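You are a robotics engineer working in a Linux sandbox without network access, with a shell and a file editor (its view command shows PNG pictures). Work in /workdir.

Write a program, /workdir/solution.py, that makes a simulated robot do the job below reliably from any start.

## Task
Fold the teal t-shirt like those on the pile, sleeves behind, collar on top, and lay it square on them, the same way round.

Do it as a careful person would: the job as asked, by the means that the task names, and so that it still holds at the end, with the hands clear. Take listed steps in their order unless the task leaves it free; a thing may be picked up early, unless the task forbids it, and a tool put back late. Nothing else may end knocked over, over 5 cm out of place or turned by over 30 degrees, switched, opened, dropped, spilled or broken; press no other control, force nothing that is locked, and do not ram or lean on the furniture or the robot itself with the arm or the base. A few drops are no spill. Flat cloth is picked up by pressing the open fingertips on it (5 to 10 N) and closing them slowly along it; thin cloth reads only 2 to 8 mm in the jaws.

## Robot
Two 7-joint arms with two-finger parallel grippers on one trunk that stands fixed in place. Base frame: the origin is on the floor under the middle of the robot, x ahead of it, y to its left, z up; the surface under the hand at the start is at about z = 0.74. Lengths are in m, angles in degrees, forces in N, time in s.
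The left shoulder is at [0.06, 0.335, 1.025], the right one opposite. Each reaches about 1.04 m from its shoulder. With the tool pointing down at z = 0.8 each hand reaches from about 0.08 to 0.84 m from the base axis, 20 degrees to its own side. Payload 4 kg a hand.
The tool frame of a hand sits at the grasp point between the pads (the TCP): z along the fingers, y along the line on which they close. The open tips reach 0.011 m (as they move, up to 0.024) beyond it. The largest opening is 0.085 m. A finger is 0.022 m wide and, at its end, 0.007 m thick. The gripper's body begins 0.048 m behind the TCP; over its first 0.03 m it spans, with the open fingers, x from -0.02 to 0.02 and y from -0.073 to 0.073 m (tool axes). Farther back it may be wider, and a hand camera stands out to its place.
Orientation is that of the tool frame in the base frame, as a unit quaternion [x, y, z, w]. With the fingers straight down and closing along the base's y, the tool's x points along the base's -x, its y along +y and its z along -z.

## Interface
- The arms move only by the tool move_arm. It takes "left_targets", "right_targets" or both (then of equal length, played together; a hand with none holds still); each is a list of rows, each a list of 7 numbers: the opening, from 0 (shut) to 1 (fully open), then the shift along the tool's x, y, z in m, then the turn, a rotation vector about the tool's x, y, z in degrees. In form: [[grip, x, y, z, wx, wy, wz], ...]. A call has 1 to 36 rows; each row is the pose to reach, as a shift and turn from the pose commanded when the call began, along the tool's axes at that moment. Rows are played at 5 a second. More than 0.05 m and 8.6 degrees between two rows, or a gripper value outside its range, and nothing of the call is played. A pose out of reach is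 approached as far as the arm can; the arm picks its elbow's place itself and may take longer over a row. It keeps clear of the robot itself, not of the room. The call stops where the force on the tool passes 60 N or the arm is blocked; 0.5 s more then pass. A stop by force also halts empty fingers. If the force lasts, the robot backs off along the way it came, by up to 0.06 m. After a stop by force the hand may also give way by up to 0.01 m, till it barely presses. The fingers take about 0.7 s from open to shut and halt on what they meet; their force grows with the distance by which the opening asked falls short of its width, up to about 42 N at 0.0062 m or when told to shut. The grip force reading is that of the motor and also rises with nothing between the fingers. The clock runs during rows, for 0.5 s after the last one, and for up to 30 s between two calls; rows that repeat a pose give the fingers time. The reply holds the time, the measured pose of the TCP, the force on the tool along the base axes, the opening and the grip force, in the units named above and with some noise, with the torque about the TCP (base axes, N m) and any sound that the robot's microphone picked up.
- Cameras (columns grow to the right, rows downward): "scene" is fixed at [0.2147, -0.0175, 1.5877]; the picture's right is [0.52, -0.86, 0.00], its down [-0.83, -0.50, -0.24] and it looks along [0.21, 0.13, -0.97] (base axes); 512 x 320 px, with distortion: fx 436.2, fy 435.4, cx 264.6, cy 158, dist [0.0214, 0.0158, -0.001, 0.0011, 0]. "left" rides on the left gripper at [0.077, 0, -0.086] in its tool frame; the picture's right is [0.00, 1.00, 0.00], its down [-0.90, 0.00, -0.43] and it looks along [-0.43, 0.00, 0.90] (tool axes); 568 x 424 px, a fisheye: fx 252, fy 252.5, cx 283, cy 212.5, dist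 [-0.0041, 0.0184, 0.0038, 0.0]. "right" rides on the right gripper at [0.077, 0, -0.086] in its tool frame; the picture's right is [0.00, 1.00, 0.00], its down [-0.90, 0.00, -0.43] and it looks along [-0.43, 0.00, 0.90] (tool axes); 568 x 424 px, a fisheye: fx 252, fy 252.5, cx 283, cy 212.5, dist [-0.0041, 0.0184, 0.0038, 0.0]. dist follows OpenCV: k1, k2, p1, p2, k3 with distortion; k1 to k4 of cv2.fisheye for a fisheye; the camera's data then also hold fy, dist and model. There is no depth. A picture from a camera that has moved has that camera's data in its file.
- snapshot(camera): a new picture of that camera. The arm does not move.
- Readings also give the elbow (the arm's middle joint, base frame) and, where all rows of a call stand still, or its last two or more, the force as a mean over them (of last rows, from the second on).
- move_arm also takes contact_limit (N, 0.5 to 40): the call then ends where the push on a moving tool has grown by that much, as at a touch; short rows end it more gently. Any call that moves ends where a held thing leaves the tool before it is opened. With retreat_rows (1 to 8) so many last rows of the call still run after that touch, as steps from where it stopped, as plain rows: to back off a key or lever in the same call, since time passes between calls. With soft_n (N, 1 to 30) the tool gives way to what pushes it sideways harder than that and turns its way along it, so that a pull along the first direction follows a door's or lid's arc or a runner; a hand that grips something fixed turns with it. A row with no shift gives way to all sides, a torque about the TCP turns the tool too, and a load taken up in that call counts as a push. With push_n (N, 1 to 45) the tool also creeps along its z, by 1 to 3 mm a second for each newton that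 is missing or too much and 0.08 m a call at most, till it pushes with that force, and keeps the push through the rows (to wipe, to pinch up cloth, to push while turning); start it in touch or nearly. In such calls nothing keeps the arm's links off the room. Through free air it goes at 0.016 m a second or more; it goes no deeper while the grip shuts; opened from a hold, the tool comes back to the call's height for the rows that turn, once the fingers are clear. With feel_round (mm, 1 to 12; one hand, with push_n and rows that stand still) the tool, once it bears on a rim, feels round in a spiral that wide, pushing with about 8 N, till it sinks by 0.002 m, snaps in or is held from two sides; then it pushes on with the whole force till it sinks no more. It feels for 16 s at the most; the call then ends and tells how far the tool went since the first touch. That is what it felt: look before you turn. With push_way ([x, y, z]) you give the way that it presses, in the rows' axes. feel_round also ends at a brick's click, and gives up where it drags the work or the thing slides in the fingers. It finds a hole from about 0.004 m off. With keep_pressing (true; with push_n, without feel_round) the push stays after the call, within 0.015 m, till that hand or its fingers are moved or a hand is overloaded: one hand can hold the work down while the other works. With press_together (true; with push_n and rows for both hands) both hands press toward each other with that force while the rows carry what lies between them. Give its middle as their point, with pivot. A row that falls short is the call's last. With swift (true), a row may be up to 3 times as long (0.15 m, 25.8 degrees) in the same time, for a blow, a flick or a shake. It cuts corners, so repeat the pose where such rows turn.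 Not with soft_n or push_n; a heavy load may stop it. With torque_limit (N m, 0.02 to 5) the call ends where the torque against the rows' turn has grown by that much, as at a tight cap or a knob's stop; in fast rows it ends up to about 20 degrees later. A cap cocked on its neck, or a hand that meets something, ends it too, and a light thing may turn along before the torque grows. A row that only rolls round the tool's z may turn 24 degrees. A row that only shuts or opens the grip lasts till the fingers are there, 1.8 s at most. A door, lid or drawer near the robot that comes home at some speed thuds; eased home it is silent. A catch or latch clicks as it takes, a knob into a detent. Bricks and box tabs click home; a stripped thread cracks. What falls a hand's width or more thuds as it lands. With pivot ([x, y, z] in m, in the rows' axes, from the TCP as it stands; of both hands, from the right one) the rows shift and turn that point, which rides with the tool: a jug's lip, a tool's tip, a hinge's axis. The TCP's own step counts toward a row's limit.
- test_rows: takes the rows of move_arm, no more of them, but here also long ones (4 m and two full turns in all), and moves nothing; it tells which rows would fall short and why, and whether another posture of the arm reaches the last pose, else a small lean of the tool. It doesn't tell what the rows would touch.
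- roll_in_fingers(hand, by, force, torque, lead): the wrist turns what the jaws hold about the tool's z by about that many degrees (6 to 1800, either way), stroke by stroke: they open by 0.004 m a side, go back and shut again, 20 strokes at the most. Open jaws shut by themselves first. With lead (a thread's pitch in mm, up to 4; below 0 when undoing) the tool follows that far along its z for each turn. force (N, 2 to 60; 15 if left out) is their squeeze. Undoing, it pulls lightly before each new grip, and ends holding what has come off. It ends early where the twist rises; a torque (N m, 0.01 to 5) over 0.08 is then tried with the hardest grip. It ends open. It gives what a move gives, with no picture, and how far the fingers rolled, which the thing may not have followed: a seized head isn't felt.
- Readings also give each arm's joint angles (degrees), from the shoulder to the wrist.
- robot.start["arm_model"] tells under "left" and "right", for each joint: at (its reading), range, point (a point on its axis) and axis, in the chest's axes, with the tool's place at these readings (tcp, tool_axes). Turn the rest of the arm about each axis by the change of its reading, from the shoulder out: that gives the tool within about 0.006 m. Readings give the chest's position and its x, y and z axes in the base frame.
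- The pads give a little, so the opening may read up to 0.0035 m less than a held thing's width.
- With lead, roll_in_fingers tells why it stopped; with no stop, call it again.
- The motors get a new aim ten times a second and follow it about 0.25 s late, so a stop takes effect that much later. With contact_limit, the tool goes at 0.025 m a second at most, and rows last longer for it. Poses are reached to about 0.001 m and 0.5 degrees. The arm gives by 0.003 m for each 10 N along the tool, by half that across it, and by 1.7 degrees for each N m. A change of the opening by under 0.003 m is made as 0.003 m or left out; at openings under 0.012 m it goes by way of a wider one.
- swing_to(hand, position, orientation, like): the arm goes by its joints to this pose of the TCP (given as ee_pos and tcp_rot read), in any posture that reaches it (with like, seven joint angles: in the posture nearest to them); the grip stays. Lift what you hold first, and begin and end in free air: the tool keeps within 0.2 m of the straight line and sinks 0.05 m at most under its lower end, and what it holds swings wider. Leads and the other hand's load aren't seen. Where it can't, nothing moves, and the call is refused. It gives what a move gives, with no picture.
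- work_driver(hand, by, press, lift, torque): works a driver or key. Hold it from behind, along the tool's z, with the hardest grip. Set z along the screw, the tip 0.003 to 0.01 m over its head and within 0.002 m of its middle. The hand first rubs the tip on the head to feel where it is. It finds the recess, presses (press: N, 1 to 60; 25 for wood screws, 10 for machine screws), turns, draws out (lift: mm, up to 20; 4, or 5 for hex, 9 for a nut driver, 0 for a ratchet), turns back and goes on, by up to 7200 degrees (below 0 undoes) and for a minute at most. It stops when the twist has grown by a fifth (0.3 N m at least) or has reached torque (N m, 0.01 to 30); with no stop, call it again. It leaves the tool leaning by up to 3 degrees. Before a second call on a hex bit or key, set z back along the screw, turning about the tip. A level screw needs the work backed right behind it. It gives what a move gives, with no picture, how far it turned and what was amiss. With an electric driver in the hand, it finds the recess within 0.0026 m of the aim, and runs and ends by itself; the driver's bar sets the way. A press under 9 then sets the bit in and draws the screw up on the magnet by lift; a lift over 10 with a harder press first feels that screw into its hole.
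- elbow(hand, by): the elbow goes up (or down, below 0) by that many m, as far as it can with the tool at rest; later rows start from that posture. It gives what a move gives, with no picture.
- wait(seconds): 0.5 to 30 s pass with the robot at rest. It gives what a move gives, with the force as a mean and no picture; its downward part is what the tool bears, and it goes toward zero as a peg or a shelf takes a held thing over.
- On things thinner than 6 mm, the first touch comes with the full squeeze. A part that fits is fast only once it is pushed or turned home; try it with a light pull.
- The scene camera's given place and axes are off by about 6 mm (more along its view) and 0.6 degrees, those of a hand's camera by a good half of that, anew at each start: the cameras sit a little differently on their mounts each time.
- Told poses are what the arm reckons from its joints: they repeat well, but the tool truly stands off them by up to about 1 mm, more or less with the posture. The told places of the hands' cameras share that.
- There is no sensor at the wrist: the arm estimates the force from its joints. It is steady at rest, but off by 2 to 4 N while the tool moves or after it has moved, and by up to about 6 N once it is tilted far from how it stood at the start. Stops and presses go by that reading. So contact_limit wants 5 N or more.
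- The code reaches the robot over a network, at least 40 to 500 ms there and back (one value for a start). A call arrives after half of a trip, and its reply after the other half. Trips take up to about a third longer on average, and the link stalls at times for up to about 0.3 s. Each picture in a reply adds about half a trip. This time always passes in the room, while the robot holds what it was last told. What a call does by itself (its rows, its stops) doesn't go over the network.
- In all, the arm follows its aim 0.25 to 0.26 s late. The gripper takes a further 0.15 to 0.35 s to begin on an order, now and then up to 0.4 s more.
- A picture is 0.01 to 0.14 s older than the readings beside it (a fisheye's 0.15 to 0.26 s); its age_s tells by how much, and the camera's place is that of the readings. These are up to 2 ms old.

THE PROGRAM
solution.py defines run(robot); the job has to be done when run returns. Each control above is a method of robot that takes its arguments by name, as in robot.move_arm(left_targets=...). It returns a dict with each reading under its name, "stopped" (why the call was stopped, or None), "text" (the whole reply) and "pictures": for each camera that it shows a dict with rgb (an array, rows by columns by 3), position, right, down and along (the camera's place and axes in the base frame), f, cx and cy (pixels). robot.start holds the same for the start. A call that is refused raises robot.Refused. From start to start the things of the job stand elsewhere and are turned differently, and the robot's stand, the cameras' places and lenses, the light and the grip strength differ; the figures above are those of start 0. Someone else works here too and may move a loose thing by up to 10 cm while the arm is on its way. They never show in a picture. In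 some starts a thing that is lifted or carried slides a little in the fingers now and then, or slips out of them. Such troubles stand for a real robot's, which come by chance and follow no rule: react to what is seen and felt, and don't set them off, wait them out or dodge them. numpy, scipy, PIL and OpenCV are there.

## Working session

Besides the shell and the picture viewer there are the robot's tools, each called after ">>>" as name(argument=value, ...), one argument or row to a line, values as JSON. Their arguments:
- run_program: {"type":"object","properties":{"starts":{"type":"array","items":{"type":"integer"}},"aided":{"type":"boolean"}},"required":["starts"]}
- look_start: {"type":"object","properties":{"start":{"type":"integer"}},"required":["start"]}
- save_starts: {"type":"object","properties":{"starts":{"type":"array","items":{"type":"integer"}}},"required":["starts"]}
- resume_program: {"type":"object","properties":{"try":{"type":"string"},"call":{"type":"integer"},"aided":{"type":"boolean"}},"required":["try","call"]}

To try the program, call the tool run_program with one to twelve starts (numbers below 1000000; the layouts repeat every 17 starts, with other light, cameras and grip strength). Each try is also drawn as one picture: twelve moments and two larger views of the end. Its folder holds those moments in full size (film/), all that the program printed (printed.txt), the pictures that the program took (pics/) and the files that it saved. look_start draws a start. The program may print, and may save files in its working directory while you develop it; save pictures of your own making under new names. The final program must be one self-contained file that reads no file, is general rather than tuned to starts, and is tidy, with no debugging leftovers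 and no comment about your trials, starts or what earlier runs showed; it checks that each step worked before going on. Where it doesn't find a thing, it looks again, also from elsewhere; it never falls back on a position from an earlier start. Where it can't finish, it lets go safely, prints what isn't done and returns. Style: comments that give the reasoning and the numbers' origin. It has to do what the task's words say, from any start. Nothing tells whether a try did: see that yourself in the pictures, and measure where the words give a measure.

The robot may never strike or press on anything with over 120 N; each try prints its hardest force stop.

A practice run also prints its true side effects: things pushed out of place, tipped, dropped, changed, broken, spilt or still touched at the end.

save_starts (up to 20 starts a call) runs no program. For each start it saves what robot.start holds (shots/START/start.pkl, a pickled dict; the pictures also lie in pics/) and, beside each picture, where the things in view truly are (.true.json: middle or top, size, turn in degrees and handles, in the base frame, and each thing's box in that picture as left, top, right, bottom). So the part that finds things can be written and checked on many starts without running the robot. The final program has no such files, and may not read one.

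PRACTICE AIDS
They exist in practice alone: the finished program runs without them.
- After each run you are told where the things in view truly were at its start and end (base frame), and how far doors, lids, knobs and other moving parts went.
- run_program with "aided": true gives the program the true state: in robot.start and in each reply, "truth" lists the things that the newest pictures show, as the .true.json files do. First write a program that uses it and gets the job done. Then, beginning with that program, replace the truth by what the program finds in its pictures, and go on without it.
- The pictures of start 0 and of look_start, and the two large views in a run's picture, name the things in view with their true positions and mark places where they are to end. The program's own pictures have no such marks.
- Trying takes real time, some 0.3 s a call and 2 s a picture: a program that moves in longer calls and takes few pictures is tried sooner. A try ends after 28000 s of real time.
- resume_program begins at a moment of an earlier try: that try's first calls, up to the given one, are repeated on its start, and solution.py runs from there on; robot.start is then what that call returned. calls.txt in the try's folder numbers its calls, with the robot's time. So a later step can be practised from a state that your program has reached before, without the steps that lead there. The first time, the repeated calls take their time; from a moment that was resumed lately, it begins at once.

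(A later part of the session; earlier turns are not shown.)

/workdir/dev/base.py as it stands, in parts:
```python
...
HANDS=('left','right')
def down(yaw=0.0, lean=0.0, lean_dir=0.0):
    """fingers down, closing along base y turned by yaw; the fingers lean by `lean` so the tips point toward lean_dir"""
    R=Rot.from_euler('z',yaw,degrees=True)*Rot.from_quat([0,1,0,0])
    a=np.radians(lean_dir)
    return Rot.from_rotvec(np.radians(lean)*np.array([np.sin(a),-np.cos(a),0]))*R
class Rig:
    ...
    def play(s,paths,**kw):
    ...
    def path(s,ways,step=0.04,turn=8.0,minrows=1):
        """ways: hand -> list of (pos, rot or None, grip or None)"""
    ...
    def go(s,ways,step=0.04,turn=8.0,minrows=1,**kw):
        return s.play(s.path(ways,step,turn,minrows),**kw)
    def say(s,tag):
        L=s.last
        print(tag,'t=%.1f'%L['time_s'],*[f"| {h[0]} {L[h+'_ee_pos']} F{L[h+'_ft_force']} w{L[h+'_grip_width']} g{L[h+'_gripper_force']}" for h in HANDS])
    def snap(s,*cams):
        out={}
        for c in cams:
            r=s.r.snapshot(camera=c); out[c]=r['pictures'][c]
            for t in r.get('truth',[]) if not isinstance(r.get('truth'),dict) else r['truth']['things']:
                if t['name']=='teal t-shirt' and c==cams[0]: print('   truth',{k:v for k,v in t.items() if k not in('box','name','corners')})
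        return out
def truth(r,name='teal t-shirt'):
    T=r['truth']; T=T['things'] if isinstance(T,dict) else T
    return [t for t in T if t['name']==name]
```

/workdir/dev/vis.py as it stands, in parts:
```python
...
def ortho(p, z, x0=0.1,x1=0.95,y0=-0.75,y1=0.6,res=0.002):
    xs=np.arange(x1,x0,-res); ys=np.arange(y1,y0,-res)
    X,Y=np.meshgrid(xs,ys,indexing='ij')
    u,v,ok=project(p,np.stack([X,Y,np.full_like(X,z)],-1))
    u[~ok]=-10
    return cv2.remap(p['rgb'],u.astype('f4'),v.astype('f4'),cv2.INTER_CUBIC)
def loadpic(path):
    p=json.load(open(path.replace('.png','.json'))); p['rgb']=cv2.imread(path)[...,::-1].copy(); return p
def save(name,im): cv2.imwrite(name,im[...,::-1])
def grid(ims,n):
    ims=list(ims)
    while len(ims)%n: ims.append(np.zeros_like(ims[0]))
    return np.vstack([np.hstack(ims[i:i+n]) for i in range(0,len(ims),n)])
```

View /workdir/dev/a.png

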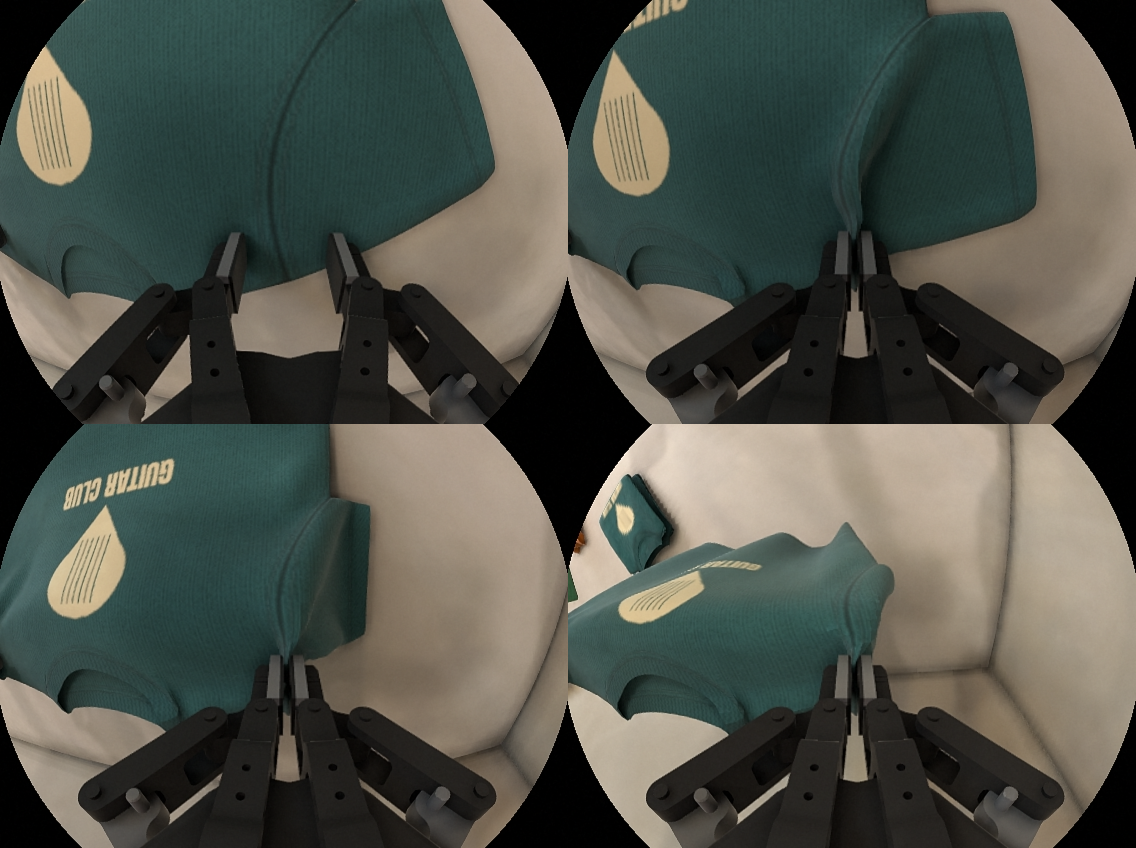

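```bash
cd /workdir; which gcc g++ cc clang tcc; python3 -c "import numba" ; cat >> dev/base.py <<'E'
SH={'left':np.array([0.06,0.335,1.025]),'right':np.array([0.06,-0.335,1.025])}
SG={'left':1,'right':-1}
def wristdist(h,p,R): return np.linalg.norm(np.array(p)-0.31*R.apply([0,0,1])-SH[h])
def leaned(h,p,yaw,lean_dir,lim=0.705):
    for a in range(0,80,2):
        R=down(yaw,a,lean_dir)
        if wristdist(h,p,R)<lim: return R
    return R
def tip(R,grip=0.0): return R.apply([0,0,1])*(0.024-0.013*grip**2.5)
def frame(t):
    c=np.array(t['own_corners'])[:,:2]; hem=(c[0]+c[1])/2; u=np.array(t['neck'][:2])-hem; u/=np.linalg.norm(u); v=np.array([-u[1],u[0]])
    return (lambda a,b,z: np.r_[hem+a*u+b*v,z]), np.degrees(np.arctan2(u[1],u[0]))
def pinch(g,spec,force=7,z=0.742):
    """spec: hand -> (xy, rot, opening)"""
    def at(h,dz):
        p,R,o=spec[h]; low=0.011*abs(R.apply([1,0,0])[2])+(o*0.0425+0.004)*abs(R.apply([0,1,0])[2])
        return (np.r_[p[:2],z+dz+low]-tip(R,o),R,o)
    g.go({h:[at(h,0.05),at(h,0.006)] for h in spec},step=0.045)
    way=np.mean([spec[h][1].inv().apply([0,0,-1]) for h in spec],0)
    g.play({h:[(g.pos[h],g.rot[h],x) for x in [spec[h][2]]*5+[spec[h][2]*0.7,spec[h][2]*0.4,0,0]] for h in spec},push_n=force)
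    g.say('pinch')
def tips(g,ways,**kw):
    """like go, but for the finger tips"""
    cur={h:g.rot[h] for h in ways}; out={}
    for h,w in ways.items():
        out[h]=[]
        for p,R,o in w:
            cur[h]=cur[h] if R is None else R
            out[h].append((np.array(p)-tip(cur[h]),cur[h],o))
    return g.go(out,**kw)
def release(g,hands,o=0.35,up=0.08):
    g.play({h:[(g.pos[h],g.rot[h],o)]+[(g.pos[h]+[0,0,d],g.rot[h],o) for d in np.arange(0.02,up+1e-6,0.02)] for h in hands})
def park(g):
    g.go({h:[(np.r_[g.pos[h][:2],max(g.pos[h][2],0.9)],None,None),([0.42,0.30*SG[h],1.08],down(0),1)] for h in HANDS},step=0.048)
def which(robot):
    c=truth(robot.start)[0]['centre'][:2]
    C=[(0.493,-0.006),(0.524,0.147),(0.509,0.065),(0.499,0.023),(0.535,0.048),(0.476,0.061),(0.504,-0.009),(0.483,0.043),(0.466,0.043),(0.479,0.047),(0.468,0.082),(0.512,0.012),(0.496,-0.026),(0.531,0.103),(0.5,0.013),(0.523,-0.046),(0.504,0.066)]
    return int(np.argmin(np.linalg.norm(np.array(C)-c,axis=1)))
E
cat > dev/e2.py <<'E'
def tuck(g,P,yaw,side,H):
    near='left' if side>0 else 'right'; far='right' if side>0 else 'left'
    V=0.092*side
    U={near:0.018,far:0.412}
    R={near:down(yaw),far:leaned(far,P(0.412,V,0.93),yaw,yaw)}
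    pinch(g,{h:(P(U[h],V,0),R[h],0.42) for h in HANDS})
    g.snap(near)
    U={near:0.014,far:0.416}
    tips(g,{h:[(P(U[h],V-side*0.01,0.77),None,0),(P(U[h],V-side*(H-0.01),0.742+H-0.018),None,0)] for h in HANDS},step=0.025); g.say('up')
    g.snap('scene',near)
    tips(g,{h:[(P(U[h],V-side*(H-0.03),0.742+H-0.04),None,0),(P(U[h],V-side*0.045,0.742+0.035),None,0),(P(U[h],V-side*0.01,0.75),None,0)] for h in HANDS},step=0.02); g.say('down')
    g.snap(near)
    release(g,HANDS); park(g); g.snap('scene','right')
def flip(g,P,yaw,U,V,sgn,L):
    pinch(g,{h:(P(U,V*SG[h],0),down(yaw+90*SG[h]),0.42) for h in HANDS})
    g.snap('left')
    Q=lambda x,h,z: np.array([x,0.08+(V+0.002)*SG[h],z])
    R=lambda h,a: down(90*SG[h],a,0)
    if sgn>0:
        tips(g,{h:[(P(U-0.01,V*SG[h],0.80),None,0),(Q(0.58,h,1.0),R(h,15),0),(Q(0.66,h,0.742+L+0.04),R(h,40),0),(Q(0.78,h,0.742+L+0.03),R(h,45),0)] for h in HANDS},step=0.04); g.say('up')
        g.snap('left')
        tips(g,{h:[(Q(0.74,h,0.742+L-0.02),R(h,40),0),(Q(0.38,h,0.742+0.06),R(h,0),0),(Q(0.31,h,0.752),R(h,0),0)] for h in HANDS},step=0.03); g.say('down')
    else:
        tips(g,{h:[(P(U+0.01,V*SG[h],0.80),None,0),(Q(0.40,h,1.0),R(h,10),0),(Q(0.40,h,0.742+L+0.04),R(h,20),0),(Q(0.30,h,0.742+L+0.03),R(h,20),0)] for h in HANDS},step=0.04); g.say('up')
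        g.snap('left')
        tips(g,{h:[(Q(0.33,h,0.742+L-0.02),R(h,15),0),(Q(0.69,h,0.742+0.06),R(h,15),0),(Q(0.76,h,0.752),R(h,15),0)] for h in HANDS},step=0.03); g.say('down')
    g.snap('scene')
    release(g,HANDS); park(g); g.snap('scene','right')
def run(robot):
    g=Rig(robot); k=which(robot)
    P,yaw=frame(truth(robot.start)[0])
    if k==14:
        tuck(g,P,yaw,1,0.18); tuck(g,P,yaw,-1,0.175)
    if k==6: flip(g,P,yaw,0.372,0.165,1,0.36)
    if k==16: flip(g,P,yaw,0.028,0.15,-1,0.40)
E
cat dev/base.py dev/e2.py > solution.py
```

```text
which: no gcc in (/usr/local/sbin:/usr/local/bin:/usr/sbin:/usr/bin:/sbin:/bin)
which: no g++ in (/usr/local/sbin:/usr/local/bin:/usr/sbin:/usr/bin:/sbin:/bin)
which: no cc in (/usr/local/sbin:/usr/local/bin:/usr/sbin:/usr/bin:/sbin:/bin)
which: no clang in (/usr/local/sbin:/usr/local/bin:/usr/sbin:/usr/bin:/sbin:/bin)
which: no tcc in (/usr/local/sbin:/usr/local/bin:/usr/sbin:/usr/bin:/sbin:/bin)
Traceback (most recent call last):
  File "<string>", line 1, in <module>
    import numba
ModuleNotFoundError: No module named 'numba'
```

>>> run_program(
  starts=[14,6,16],
  aided=true,
)

```text
start 14: the program ran to its end; ended at 52 s after 24 calls; force stops 0; side effects: none; picture: runs/003_start14/film.png
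truly, at the start (base frame, m): teal t-shirt middle [0.5, 0.013, 0.742], its own corners (two of the hem, then the upper outer ends) [[0.277, 0.191, 0.742], [0.26, -0.142, 0.742], [0.602, -0.245, 0.743], [0.627, 0.259, 0.743]], the middle of its top edge [0.703, 0.002, 0.742], 100% lying open; folded teal t-shirt middle [0.449, -0.392, 0.771], turned -59.0 degrees; folded teal t-shirt middle [0.454, -0.387, 0.75], turned -62.0 degrees
truly, at the end (base frame, m): teal t-shirt middle [0.505, 0.015, 0.747], its own corners (two of the hem, then the upper outer ends) [[0.278, 0.068, 0.742], [0.276, -0.021, 0.742], [0.622, 0.031, 0.747], [0.598, -0.031, 0.741]], the middle of its top edge [0.705, 0.013, 0.751], 56% lying open; folded teal t-shirt middle [0.449, -0.392, 0.771], turned -59.0 degrees; folded teal t-shirt middle [0.454, -0.387, 0.75], turned -62.0 degrees
3, 6.8] w0.0047 g8.0 | r [0.6803, 0.0959, 0.7685] F[-1.3, -1.0, 6.9] w0.0044 g5.7
   truth {'centre': [0.503, 0.021, 0.743], 'top_z': 0.761, 'own_corners': [[0.277, 0.173, 0.742], [0.264, -0.125, 0.742], [0.606, -0.229, 0.742], [0.632, 0.244, 0.742]], 'lies_open': 0.97, 'neck': [0.706, 0.019, 0.742]}
up t=14.9 | l [0.2789, -0.0542, 0.924] F[1.7, 0.3, -1.1] w0.0044 g7.5 | r [0.6701, -0.0741, 0.9217] F[0.7, 0.9, 1.4] w0.0044 g4.8
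   truth {'centre': [0.496, -0.076, 0.809], 'top_z': 0.912, 'own_corners': [[0.263, -0.041, 0.846], [0.262, -0.128, 0.742], [0.606, -0.228, 0.743], [0.609, -0.038, 0.758]], 'lies_open': 0.35, 'neck': [0.699, -0.065, 0.819]}
down t=18.9 | l [0.2864, 0.1053, 0.7754] F[1.1, -0.4, -1.2] w0.0047 g7.3 | r [0.6805, 0.0842, 0.7719] F[-0.2, -0.8, 2.3] w0.0044 g5.5
   truth {'centre': [0.5, -0.006, 0.746], 'top_z': 0.765, 'own_corners': [[0.27, 0.068, 0.742], [0.263, -0.128, 0.742], [0.606, -0.228, 0.742], [0.601, -0.024, 0.741]], 'lies_open': 0.75, 'neck': [0.699, 0.01, 0.751]}
   truth {'centre': [0.503, -0.005, 0.745], 'top_z': 0.765, 'own_corners': [[0.278, 0.068, 0.742], [0.265, -0.123, 0.742], [0.605, -0.228, 0.741], [0.601, -0.024, 0.741]], 'lies_open': 0.76, 'neck': [0.701, 0.009, 0.752]}
pinch t=38.2 | l [0.6711, -0.0878, 0.7682] F[-1.1, 1.8, 8.2] w0.0044 g8.1 | r [0.2818, -0.0674, 0.7669] F[1.1, 2.0, 5.7] w0.0047 g9.0
   truth {'centre': [0.504, -0.008, 0.746], 'top_z': 0.761, 'own_corners': [[0.278, 0.069, 0.741], [0.267, -0.108, 0.745], [0.617, -0.214, 0.742], [0.6, -0.029, 0.741]], 'lies_open': 0.72, 'neck': [0.704, 0.004, 0.742]}
up t=41.7 | l [0.6798, 0.0751, 0.9173] F[-0.4, 1.3, 0.4] w0.004 g6.2 | r [0.2869, 0.0969, 0.9194] F[0.5, 0.3, -0.5] w0.0044 g6.5
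   truth {'centre': [0.508, 0.076, 0.801], 'top_z': 0.905, 'own_corners': [[0.277, 0.07, 0.742], [0.278, 0.084, 0.85], [0.624, 0.04, 0.771], [0.599, -0.029, 0.741]], 'lies_open': 0.25, 'neck': [0.707, 0.066, 0.794]}
down t=45.6 | l [0.6728, -0.0787, 0.773] F[-1.2, -0.6, 2.4] w0.004 g7.0 | r [0.2775, -0.0586, 0.7747] F[1.0, 1.1, 2.6] w0.004 g5.3
   truth {'centre': [0.504, 0.014, 0.747], 'top_z': 0.766, 'own_corners': [[0.277, 0.069, 0.742], [0.272, -0.022, 0.741], [0.622, 0.031, 0.747], [0.598, -0.031, 0.741]], 'lies_open': 0.55, 'neck': [0.704, 0.013, 0.751]}
   truth {'centre': [0.505, 0.015, 0.747], 'top_z': 0.767, 'own_corners': [[0.278, 0.068, 0.742], [0.276, -0.021, 0.742], [0.622, 0.031, 0.747], [0.598, -0.031, 0.741]], 'lies_open': 0.56, 'neck': [0.705, 0.013, 0.751]}

start 6: the program ran to its end; ended at 23 s after 11 calls; force stops 0; side effects: none; picture: runs/003_start6/film.png
truly, at the start (base frame, m): teal t-shirt middle [0.504, -0.009, 0.742], its own corners (two of the hem, then the upper outer ends) [[0.278, 0.165, 0.742], [0.267, -0.167, 0.742], [0.61, -0.265, 0.743], [0.627, 0.239, 0.743]], the middle of its top edge [0.707, -0.016, 0.742], 100% lying open; folded teal t-shirt middle [0.475, -0.461, 0.771], turned -71.0 degrees; folded teal t-shirt middle [0.483, -0.451, 0.75], turned -73.0 degrees
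truly, at the end (base frame, m): teal t-shirt middle [0.435, 0.078, 0.745], its own corners (two of the hem, then the upper outer ends) [[0.655, 0.243, 0.742], [0.655, -0.083, 0.742], [0.333, -0.156, 0.741], [0.344, 0.286, 0.741]], the middle of its top edge [0.36, 0.078, 0.746], 86% lying open; folded teal t-shirt middle [0.475, -0.461, 0.771], turned -71.0 degrees; folded teal t-shirt middle [0.483, -0.451, 0.75], turned -73.0 degrees
pinch t=7.1 | l [0.6506, 0.1501, 0.766] F[-0.3, -1.1, 6.7] w0.0032 g34.0 | r [0.639, -0.1787, 0.7667] F[0.0, -1.4, 6.5] w0.0032 g33.9
   truth {'centre': [0.517, -0.009, 0.743], 'top_z': 0.757, 'own_corners': [[0.295, 0.166, 0.742], [0.282, -0.167, 0.742], [0.625, -0.263, 0.746], [0.643, 0.236, 0.748]], 'lies_open': 0.99, 'neck': [0.7, -0.015, 0.742]}
up t=11.3 | l [0.7643, 0.2468, 1.1448] F[-0.2, -0.3, 1.8] w0.0029 g33.8 | r [0.7644, -0.0873, 1.1444] F[0.7, -0.7, 0.5] w0.0032 g33.7
   truth {'centre': [0.788, 0.079, 0.994], 'top_z': 1.138, 'own_corners': [[0.795, 0.241, 0.769], [0.792, -0.081, 0.769], [0.746, -0.138, 1.078], [0.743, 0.283, 1.072]], 'lies_open': 0.18, 'neck': [0.825, 0.081, 1.107]}
down t=16.4 | l [0.3102, 0.246, 0.7753] F[-0.7, -1.1, 0.8] w0.0029 g33.9 | r [0.3108, -0.0866, 0.775] F[1.4, 0.9, 0.8] w0.0029 g34.2
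   truth {'centre': [0.435, 0.079, 0.745], 'top_z': 0.779, 'own_corners': [[0.656, 0.242, 0.742], [0.655, -0.083, 0.742], [0.333, -0.156, 0.741], [0.345, 0.286, 0.741]], 'lies_open': 0.85, 'neck': [0.359, 0.08, 0.747]}
   truth {'centre': [0.435, 0.078, 0.745], 'top_z': 0.78, 'own_corners': [[0.655, 0.243, 0.742], [0.655, -0.083, 0.742], [0.333, -0.156, 0.741], [0.344, 0.286, 0.741]], 'lies_open': 0.86, 'neck': [0.36, 0.078, 0.746]}

start 16: the program ran to its end; ended at 29 s after 11 calls; force stops 0; side effects: none; picture: runs/003_start16/film.png
truly, at the start (base frame, m): teal t-shirt middle [0.504, 0.066, 0.742], its own corners (two of the hem, then the upper outer ends) [[0.269, 0.228, 0.742], [0.276, -0.105, 0.742], [0.624, -0.183, 0.743], [0.613, 0.321, 0.743]], the middle of its top edge [0.707, 0.071, 0.742], 100% lying open; folded teal t-shirt middle [0.389, -0.361, 0.771], turned -92.0 degrees; folded teal t-shirt middle [0.399, -0.361, 0.75], turned -95.0 degrees
truly, at the end (base frame, m): teal t-shirt middle [0.585, 0.082, 0.744], its own corners (two of the hem, then the upper outer ends) [[0.753, 0.244, 0.752], [0.75, -0.08, 0.758], [0.468, -0.159, 0.742], [0.489, 0.32, 0.741]], the middle of its top edge [0.384, 0.085, 0.742], 93% lying open; folded teal t-shirt middle [0.389, -0.361, 0.771], turned -92.0 degrees; folded teal t-shirt middle [0.399, -0.361, 0.75], turned -95.0 degrees
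pinch t=11.5 | l [0.2979, 0.2118, 0.7661] F[0.1, -2.0, 6.8] w0.0032 g37.5 | r [0.303, -0.0875, 0.7665] F[-2.8, 0.5, 6.9] w0.0051 g6.1
   truth {'centre': [0.491, 0.066, 0.743], 'top_z': 0.759, 'own_corners': [[0.286, 0.228, 0.741], [0.291, -0.102, 0.741], [0.609, -0.184, 0.742], [0.599, 0.321, 0.743]], 'lies_open': 1.0, 'neck': [0.692, 0.07, 0.742]}
up t=15.8 | l [0.2938, 0.2315, 1.1914] F[0.7, -2.6, 2.7] w0.0032 g37.8 | r [0.2914, -0.0698, 1.1926] F[0.6, -0.5, 0.6] w0.0043 g3.6
   truth {'centre': [0.284, 0.081, 0.978], 'top_z': 1.182, 'own_corners': [[0.293, 0.248, 1.165], [0.292, -0.086, 1.159], [0.253, -0.121, 0.844], [0.247, 0.252, 0.846]], 'lies_open': 0.16, 'neck': [0.246, 0.083, 0.782]}
down t=21.4 | l [0.7545, 0.2324, 0.7764] F[-0.2, -0.4, 1.7] w0.0032 g37.9 | r [0.7544, -0.0707, 0.7754] F[0.5, -1.6, 2.6] w0.0043 g3.8
   truth {'centre': [0.584, 0.082, 0.744], 'top_z': 0.767, 'own_corners': [[0.752, 0.249, 0.749], [0.75, -0.086, 0.744], [0.468, -0.159, 0.742], [0.489, 0.32, 0.741]], 'lies_open': 0.91, 'neck': [0.384, 0.085, 0.742]}
   truth {'centre': [0.585, 0.082, 0.744], 'top_z': 0.765, 'own_corners': [[0.753, 0.244, 0.752], [0.75, -0.08, 0.758], [0.468, -0.159, 0.742], [0.489, 0.32, 0.741]], 'lies_open': 0.93, 'neck': [0.384, 0.085, 0.742]}
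```

```bash
ls -la --time-style=full-iso /workdir/runs
```

```text
total 24
drwxr-xr-x 6 agent agent 4096 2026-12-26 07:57:14.885978075 +0000 .
drwxr-xr-x 7 agent agent 4096 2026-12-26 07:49:34.709958665 +0000 ..
drwxr-xr-x 4 agent agent 4096 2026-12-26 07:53:43.773969170 +0000 002_start14
drwxr-xr-x 4 agent agent 4096 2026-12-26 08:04:32.001996512 +0000 003_start14
drwxr-xr-x 4 agent agent 4096 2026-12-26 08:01:02.189987662 +0000 003_start16
drwxr-xr-x 4 agent agent 4096 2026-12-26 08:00:02.841985159 +0000 003_start6
```

View /workdir/runs/003_start14/film.png

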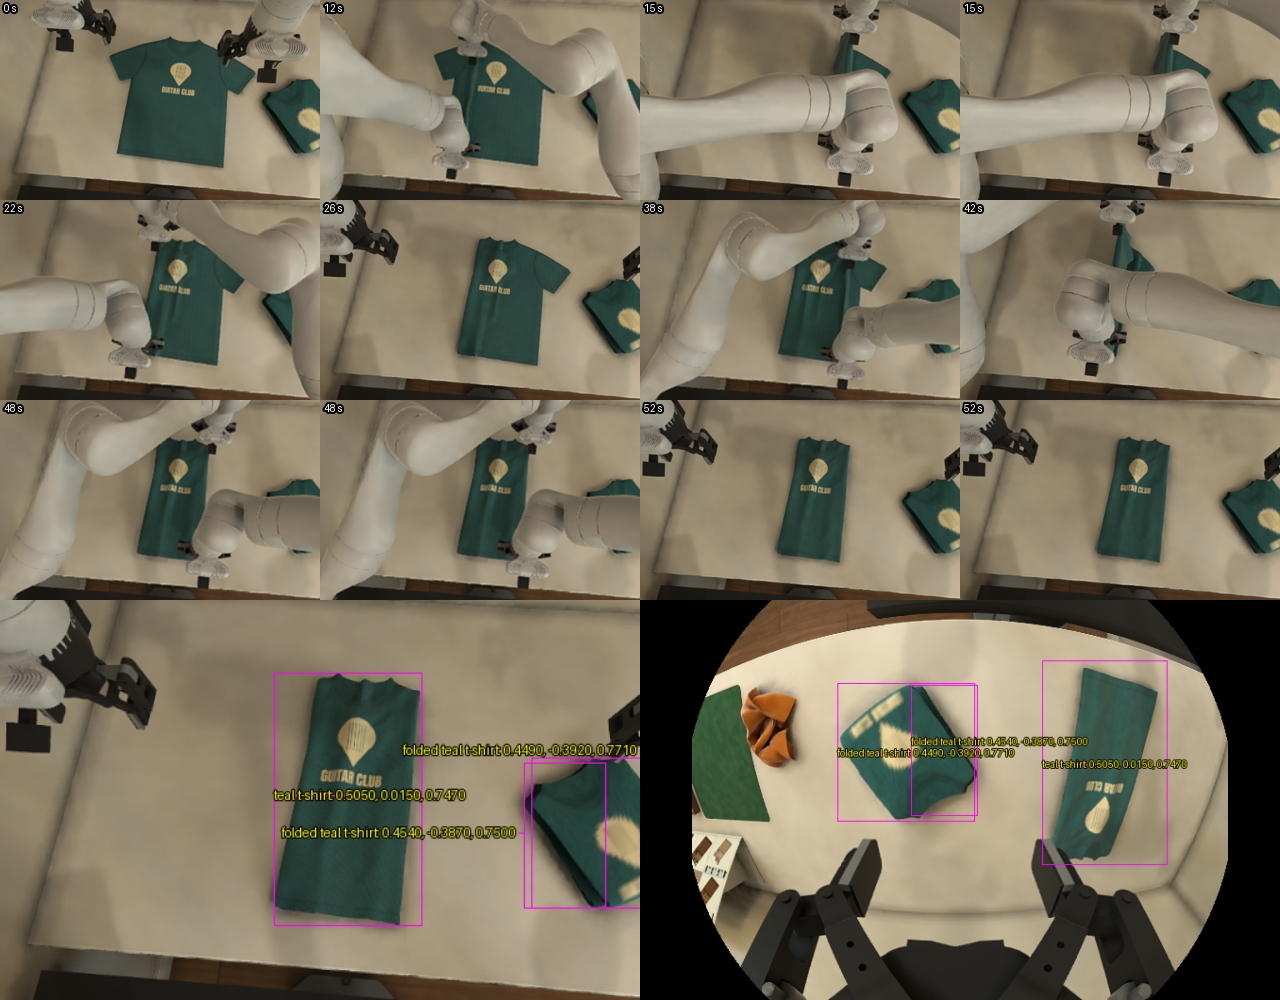

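View /workdir/runs/003_start16/film.png

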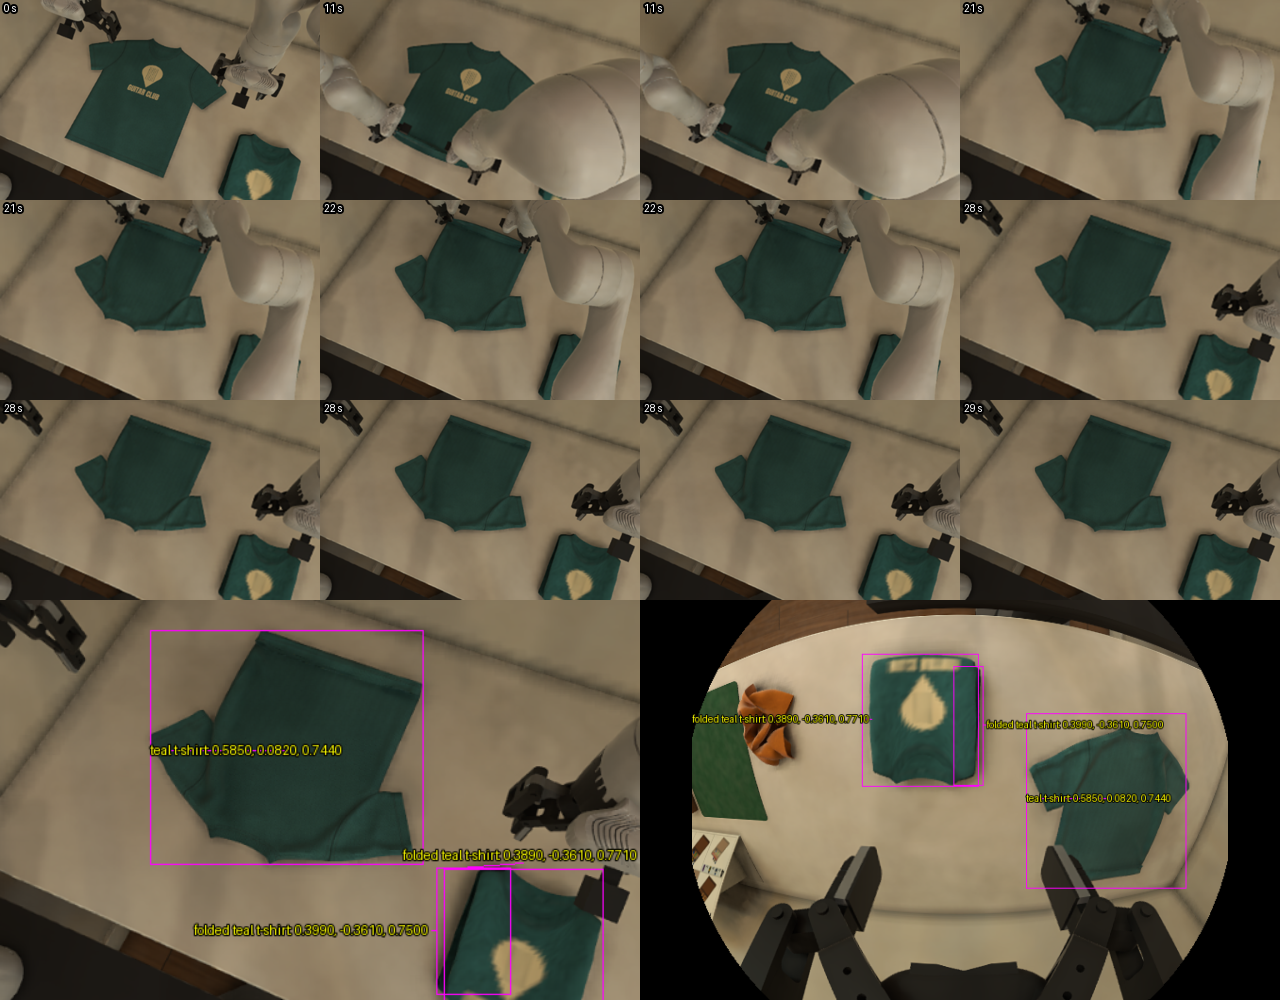

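```bash
cd /workdir; cat runs/003_start14/printed.txt | cut -c1-200 | head -3; cat runs/003_start14/calls.txt | tr '\n' ';'; ls runs/003_start14/pics/*.png; cat >> dev/vis.py <<'E'
import glob,os
def gridlines(im,x1,y1,res,step=0.05):
    im=im.copy(); h,w=im.shape[:2]
    for x in np.arange(0.1,1.0,step):
        r=int(round((x1-x)/res))
        if 0<=r<h: cv2.line(im,(0,r),(8,r),(0,0,255),1); cv2.putText(im,f'{x:.2f}',(9,r+4),0,0.35,(0,0,255))
    for y in np.arange(-0.9,0.61,step):
        c=int(round((y1-y)/res))
        if 0<=c<w: cv2.line(im,(c,0),(c,8),(0,0,255),1); cv2.putText(im,f'{y:.2f}',(c-14,18),0,0.35,(0,0,255))
    return im
def pics(run,cam=''): return sorted(glob.glob(f'/workdir/runs/{run}/pics/*{cam}.png'))
def bright(im,g=0.6): return (255*(im/255.)**g).astype('u1')
def top(path,z,x0,x1,y0,y1,res=0.001): return gridlines(bright(ortho(loadpic(path),z,x0,x1,y0,y1,res)),x1,y1,res)
def raw(path,size=(568,424)):
    im=bright(loadpic(path)['rgb']); im=cv2.resize(im,size,interpolation=cv2.INTER_CUBIC); cv2.putText(im,os.path.basename(path),(3,14),0,0.5,(255,0,0)); return im
E
python3 - <<'E'
import sys; sys.path.insert(0,'/workdir/dev')
from vis import *
L=[p for p in pics('003_start14')[3:] if 'scene' not in p]
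save('/workdir/dev/a.png',grid([raw(p) for p in L[:3]+L[4:7]],3))
S=pics('003_start14','scene'); 
save('/workdir/dev/b.png',grid([top(p,0.747,0.22,0.76,-0.27,0.2) for p in (S[2],S[-1],L[-1])],3))
E
```

```text
pinch t=11.7 | l [0.2921, 0.1152, 0.7666] F[0.9, 1.3, 6.8] w0.0047 g8.0 | r [0.6803, 0.0959, 0.7685] F[-1.3, -1.0, 6.9] w0.0044 g5.7
   truth {'centre': [0.503, 0.021, 0.743], 'top_z': 0.761, 'own_corners': [[0.277, 0.173, 0.742], [0.264, -0.125, 0.742], [0.606, -0.229, 0.742], [0.632, 0.244, 0.742]], 'lies_open': 0.97, 'neck': [0.
up t=14.9 | l [0.2789, -0.0542, 0.924] F[1.7, 0.3, -1.1] w0.0044 g7.5 | r [0.6701, -0.0741, 0.9217] F[0.7, 0.9, 1.4] w0.0044 g4.8
1 3.6 s move_arm;2 11.7 s move_arm;3 11.9 s snapshot;4 14.9 s move_arm;5 15.1 s snapshot;6 15.4 s snapshot;7 18.9 s move_arm;8 19.1 s snapshot;9 21.5 s move_arm;10 25.4 s move_arm;11 25.6 s snapshot;12 25.9 s snapshot;13 30.1 s move_arm;14 38.2 s move_arm;15 38.4 s snapshot;16 41.7 s move_arm;17 41.9 s snapshot;18 42.2 s snapshot;19 45.6 s move_arm;20 45.9 s snapshot;21 48.3 s move_arm;22 51.4 s move_arm;23 51.6 s snapshot;24 51.9 s snapshot;runs/003_start14/pics/000_left.png
runs/003_start14/pics/000_right.png
runs/003_start14/pics/000_scene.png
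runs/003_start14/pics/004_left.png
runs/003_start14/pics/006_scene.png
runs/003_start14/pics/007_left.png
runs/003_start14/pics/009_left.png
runs/003_start14/pics/013_scene.png
runs/003_start14/pics/014_right.png
runs/003_start14/pics/018_right.png
runs/003_start14/pics/020_scene.png
runs/003_start14/pics/021_right.png
runs/003_start14/pics/023_right.png
runs/003_start14/pics/027_scene.png
runs/003_start14/pics/028_right.png
```

View /workdir/dev/a.png

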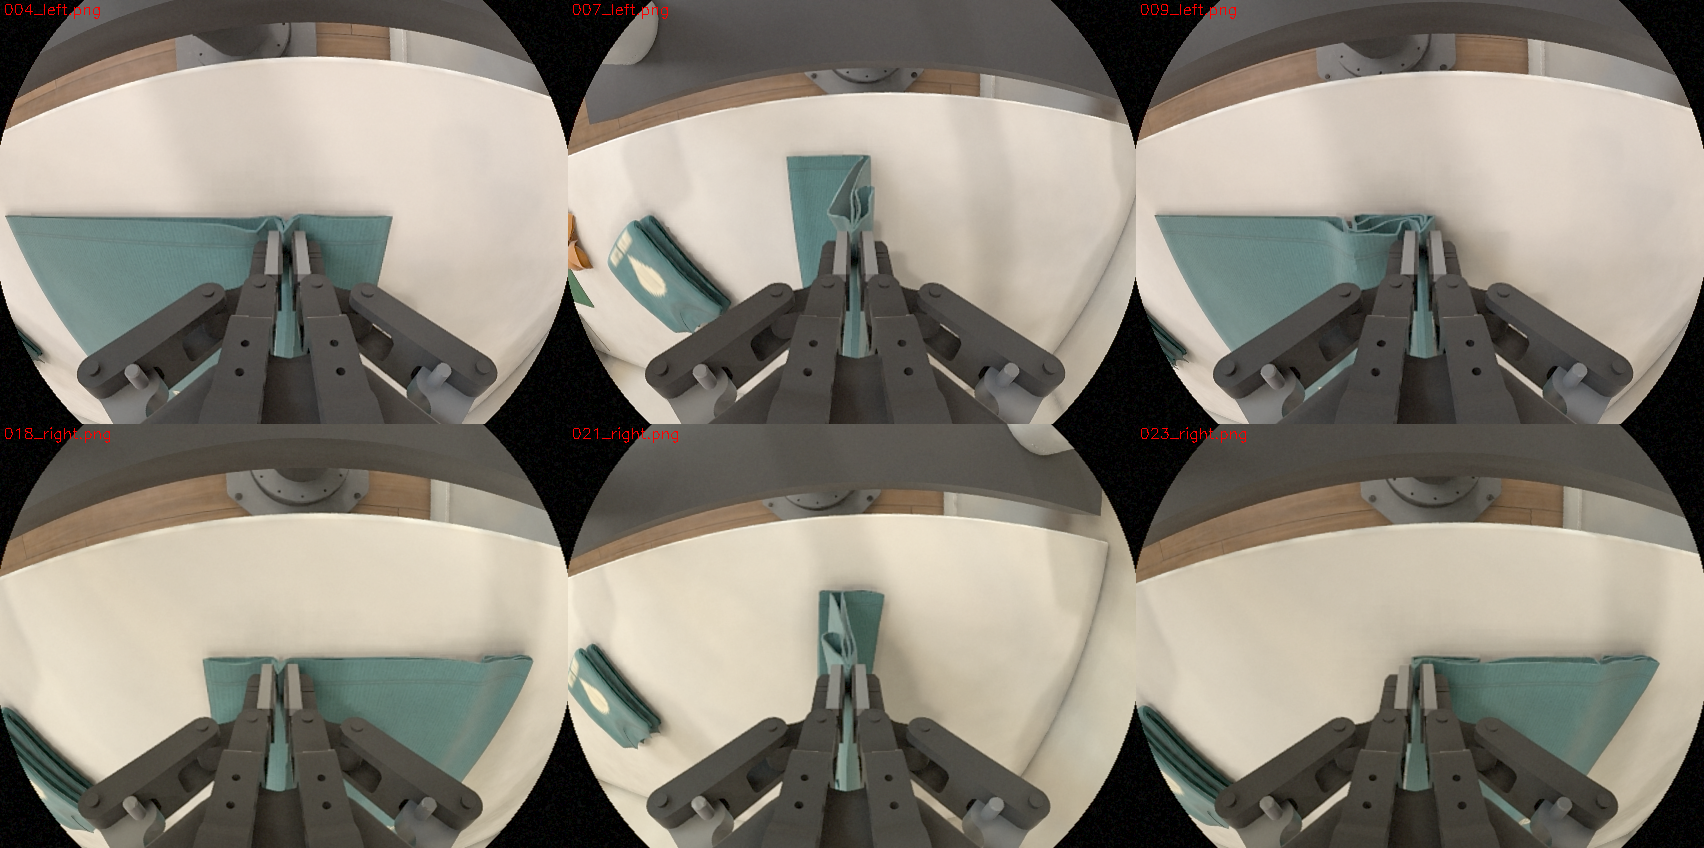

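View /workdir/dev/b.png

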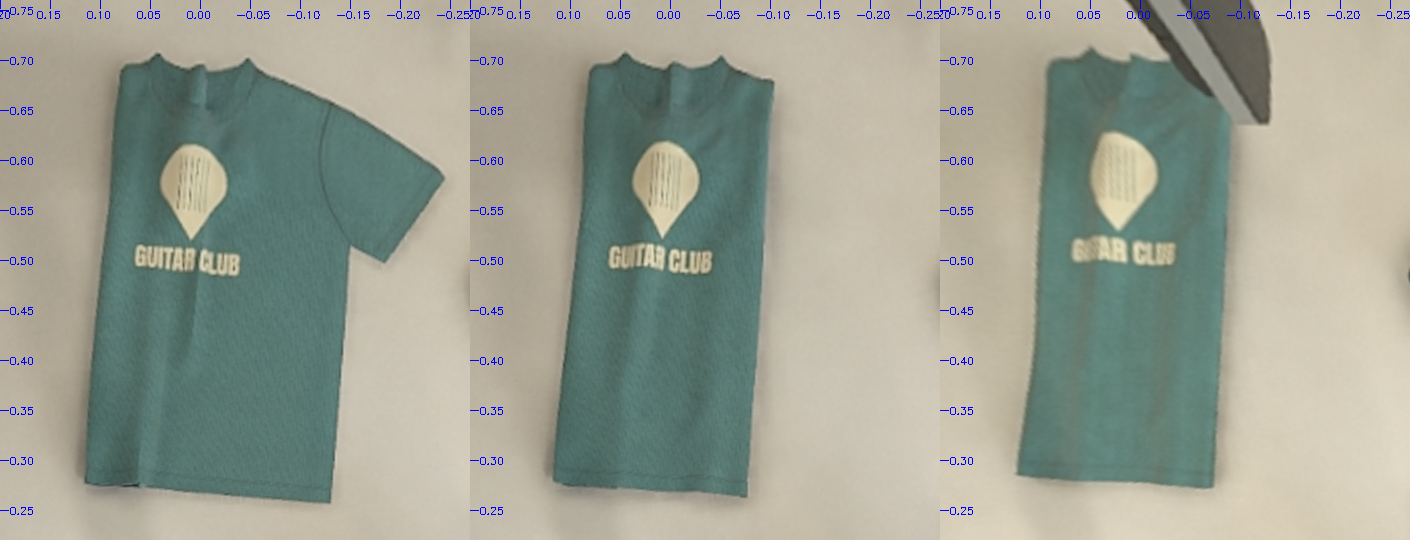

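```bash
cd /workdir; cat > dev/e3.py <<'E'
def pinch2(g,spec,force=7,z=0.742,fast=False):
    def at(h,dz):
        p,R,o=spec[h]; low=0.011*abs(R.apply([1,0,0])[2])+(o*0.0425+0.004)*abs(R.apply([0,1,0])[2])
        return (np.r_[p[:2],z+dz+low]-tip(R,o),R,o)
    g.go({h:[at(h,0.05),at(h,0.004)] for h in spec},step=0.045)
    def rows(h):
        o=spec[h][2]
        if not fast: return [(g.pos[h],g.rot[h],x) for x in [o]*4+[o*0.55,0,0]]
        seq=[o]*5+list(np.arange(o-0.06,0.14,-0.06))+[0]*5
        return [(g.pos[h]+g.rot[h].apply([0.0003*(i%2),0,0]),g.rot[h],x) for i,x in enumerate(seq)]
    g.play({h:rows(h) for h in spec},push_n=force)
    g.say('pinch')
def tuck(g,P,yaw,side,H,V,out,fast):
    near='left' if side>0 else 'right'; far='right' if side>0 else 'left'
    U={near:0.02,far:0.408}
    R={near:down(yaw),far:leaned(far,P(0.412,V,0.95),yaw,yaw)}
    pinch2(g,{h:(P(U[h],V,0),R[h],0.42) for h in HANDS},fast=fast)
    U={near:0.016,far:0.412}
    tips(g,{h:[(P(U[h],V-side*0.01,0.77),None,0),(P(U[h],V-side*(H-0.01),0.742+H-0.018),None,0)] for h in HANDS},step=0.03); g.say('up')
    tips(g,{h:[(P(U[h],V-side*(H-0.025),0.742+H-0.05),None,0),(P(U[h],V-side*0.03,0.742+0.035),None,0),(P(U[h],V+side*out,0.752),None,0)] for h in HANDS},step=0.025); g.say('down')
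    release(g,HANDS,up=0.06)
def roll(g,by):
    """pure roll about the tool's z, 24 degrees a row"""
    n=int(np.ceil(max(abs(b) for b in by.values())/23))
    for part in (0,1):
        g.play({h:[(g.pos[h],g.rot[h]*Rot.from_rotvec([0,0,np.radians(b/2*(i+1)/((n+1)//2))]),g.grip[h]) for i in range((n+1)//2)] for h,b in by.items()})
def run(robot):
    g=Rig(robot); k=which(robot)
    P,yaw=frame(truth(robot.start)[0])
    pile=max(truth(robot.start,'folded teal t-shirt'),key=lambda t:t['centre'][2])
    fast=k in(14,6,16)
    out={14:0.01,6:0.025,16:0.0,0:0.01,7:0.025,3:0.0}[k]
    tuck(g,P,yaw,1,0.19,0.092,out,fast)
    g.go({h:[([0.45,0.2*SG[h],0.9],down(yaw),0.42)] for h in HANDS},step=0.048); g.snap('scene')
    sh=0.012+out
    tuck(g,P,yaw,-1,0.175,-0.092+sh,0.008,fast)
    park(g); g.snap('scene')
    roll(g,{'left':-270,'right':270}); g.say('rolled')
    c=sh-0.017
    ln={14:10,6:10,16:20,0:20,7:10,3:0}[k]
    V=0.076
    pinch2(g,{h:(P(0.212,c+V*SG[h],0),down(yaw-90*SG[h],ln,yaw-90*SG[h]),0.55) for h in HANDS},fast=fast,z=0.746,force=8)
    g.snap('left','right')
    V+=0.002
    fw={14:0,6:0.15,16:0,0:0.15,7:0.1,3:0}[k]
    Rr=lambda h,y,a: down(y-90*SG[h],a,y-90*SG[h])
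    tips(g,{h:[(P(0.212,c+V*SG[h],0.78),None,0),(P(0.212+fw,c+V*SG[h],0.93),Rr(h,yaw,15),0),(P(0.212+fw,c+V*SG[h],1.02),Rr(h,yaw,20),0)] for h in HANDS},step=0.03); g.say('up')
    g.snap('left','right')
    py=pile['yaw']+90; a=np.radians(py); u=np.array([np.cos(a),np.sin(a)]); v=np.array([-u[1],u[0]])
    Q=lambda a,b,z: np.r_[np.array(pile['centre'][:2])+a*u+b*v,z]
    def rot(h,p):
        best=None
        for a in range(15,46,5):
            for b in range(-10,41,5):
                R=Rot.from_rotvec(np.radians(b)*np.r_[-v,0])*Rr(h,py,a); d=wristdist(h,p-tip(R),R)
                cost=a+abs(b)+3000*max(0,d-0.70)+3000*max(0,0.29-d)
                if best is None or cost<best[0]: best=(cost,R,a,b,d)
        print('   lean',h,best[2:]); return best[1]
    def W(a,z): return {h:(Q(a,V*SG[h],z),rot(h,Q(a,V*SG[h],z)),0) for h in HANDS}
    def via(*ws,**kw): tips(g,{h:[w[h] for w in ws] for h in HANDS},**kw)
    via(W(0.135,1.02),step=0.03,turn=6); g.say('over')
    g.snap('left','right')
    via(W(0.125,0.99),W(0.03,0.91),W(-0.06,0.83),W(-0.097,0.797),step=0.02); g.say('laid')
    g.snap('left','right')
    release(g,HANDS,o=0.45,up=0.08)
    g.go({'left':[(np.r_[g.pos['left'][:2],0.95],None,None),([0.45,0.0,1.0],down(-90),1)],'right':[(np.r_[g.pos['right'][:2],0.95],None,None),(Q(0,-0.06,1.02),down(py+90),1)]},step=0.048)
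    g.snap('right','left','scene')
E
cat dev/base.py dev/e3.py > solution.py
```

```text
(no output)
```

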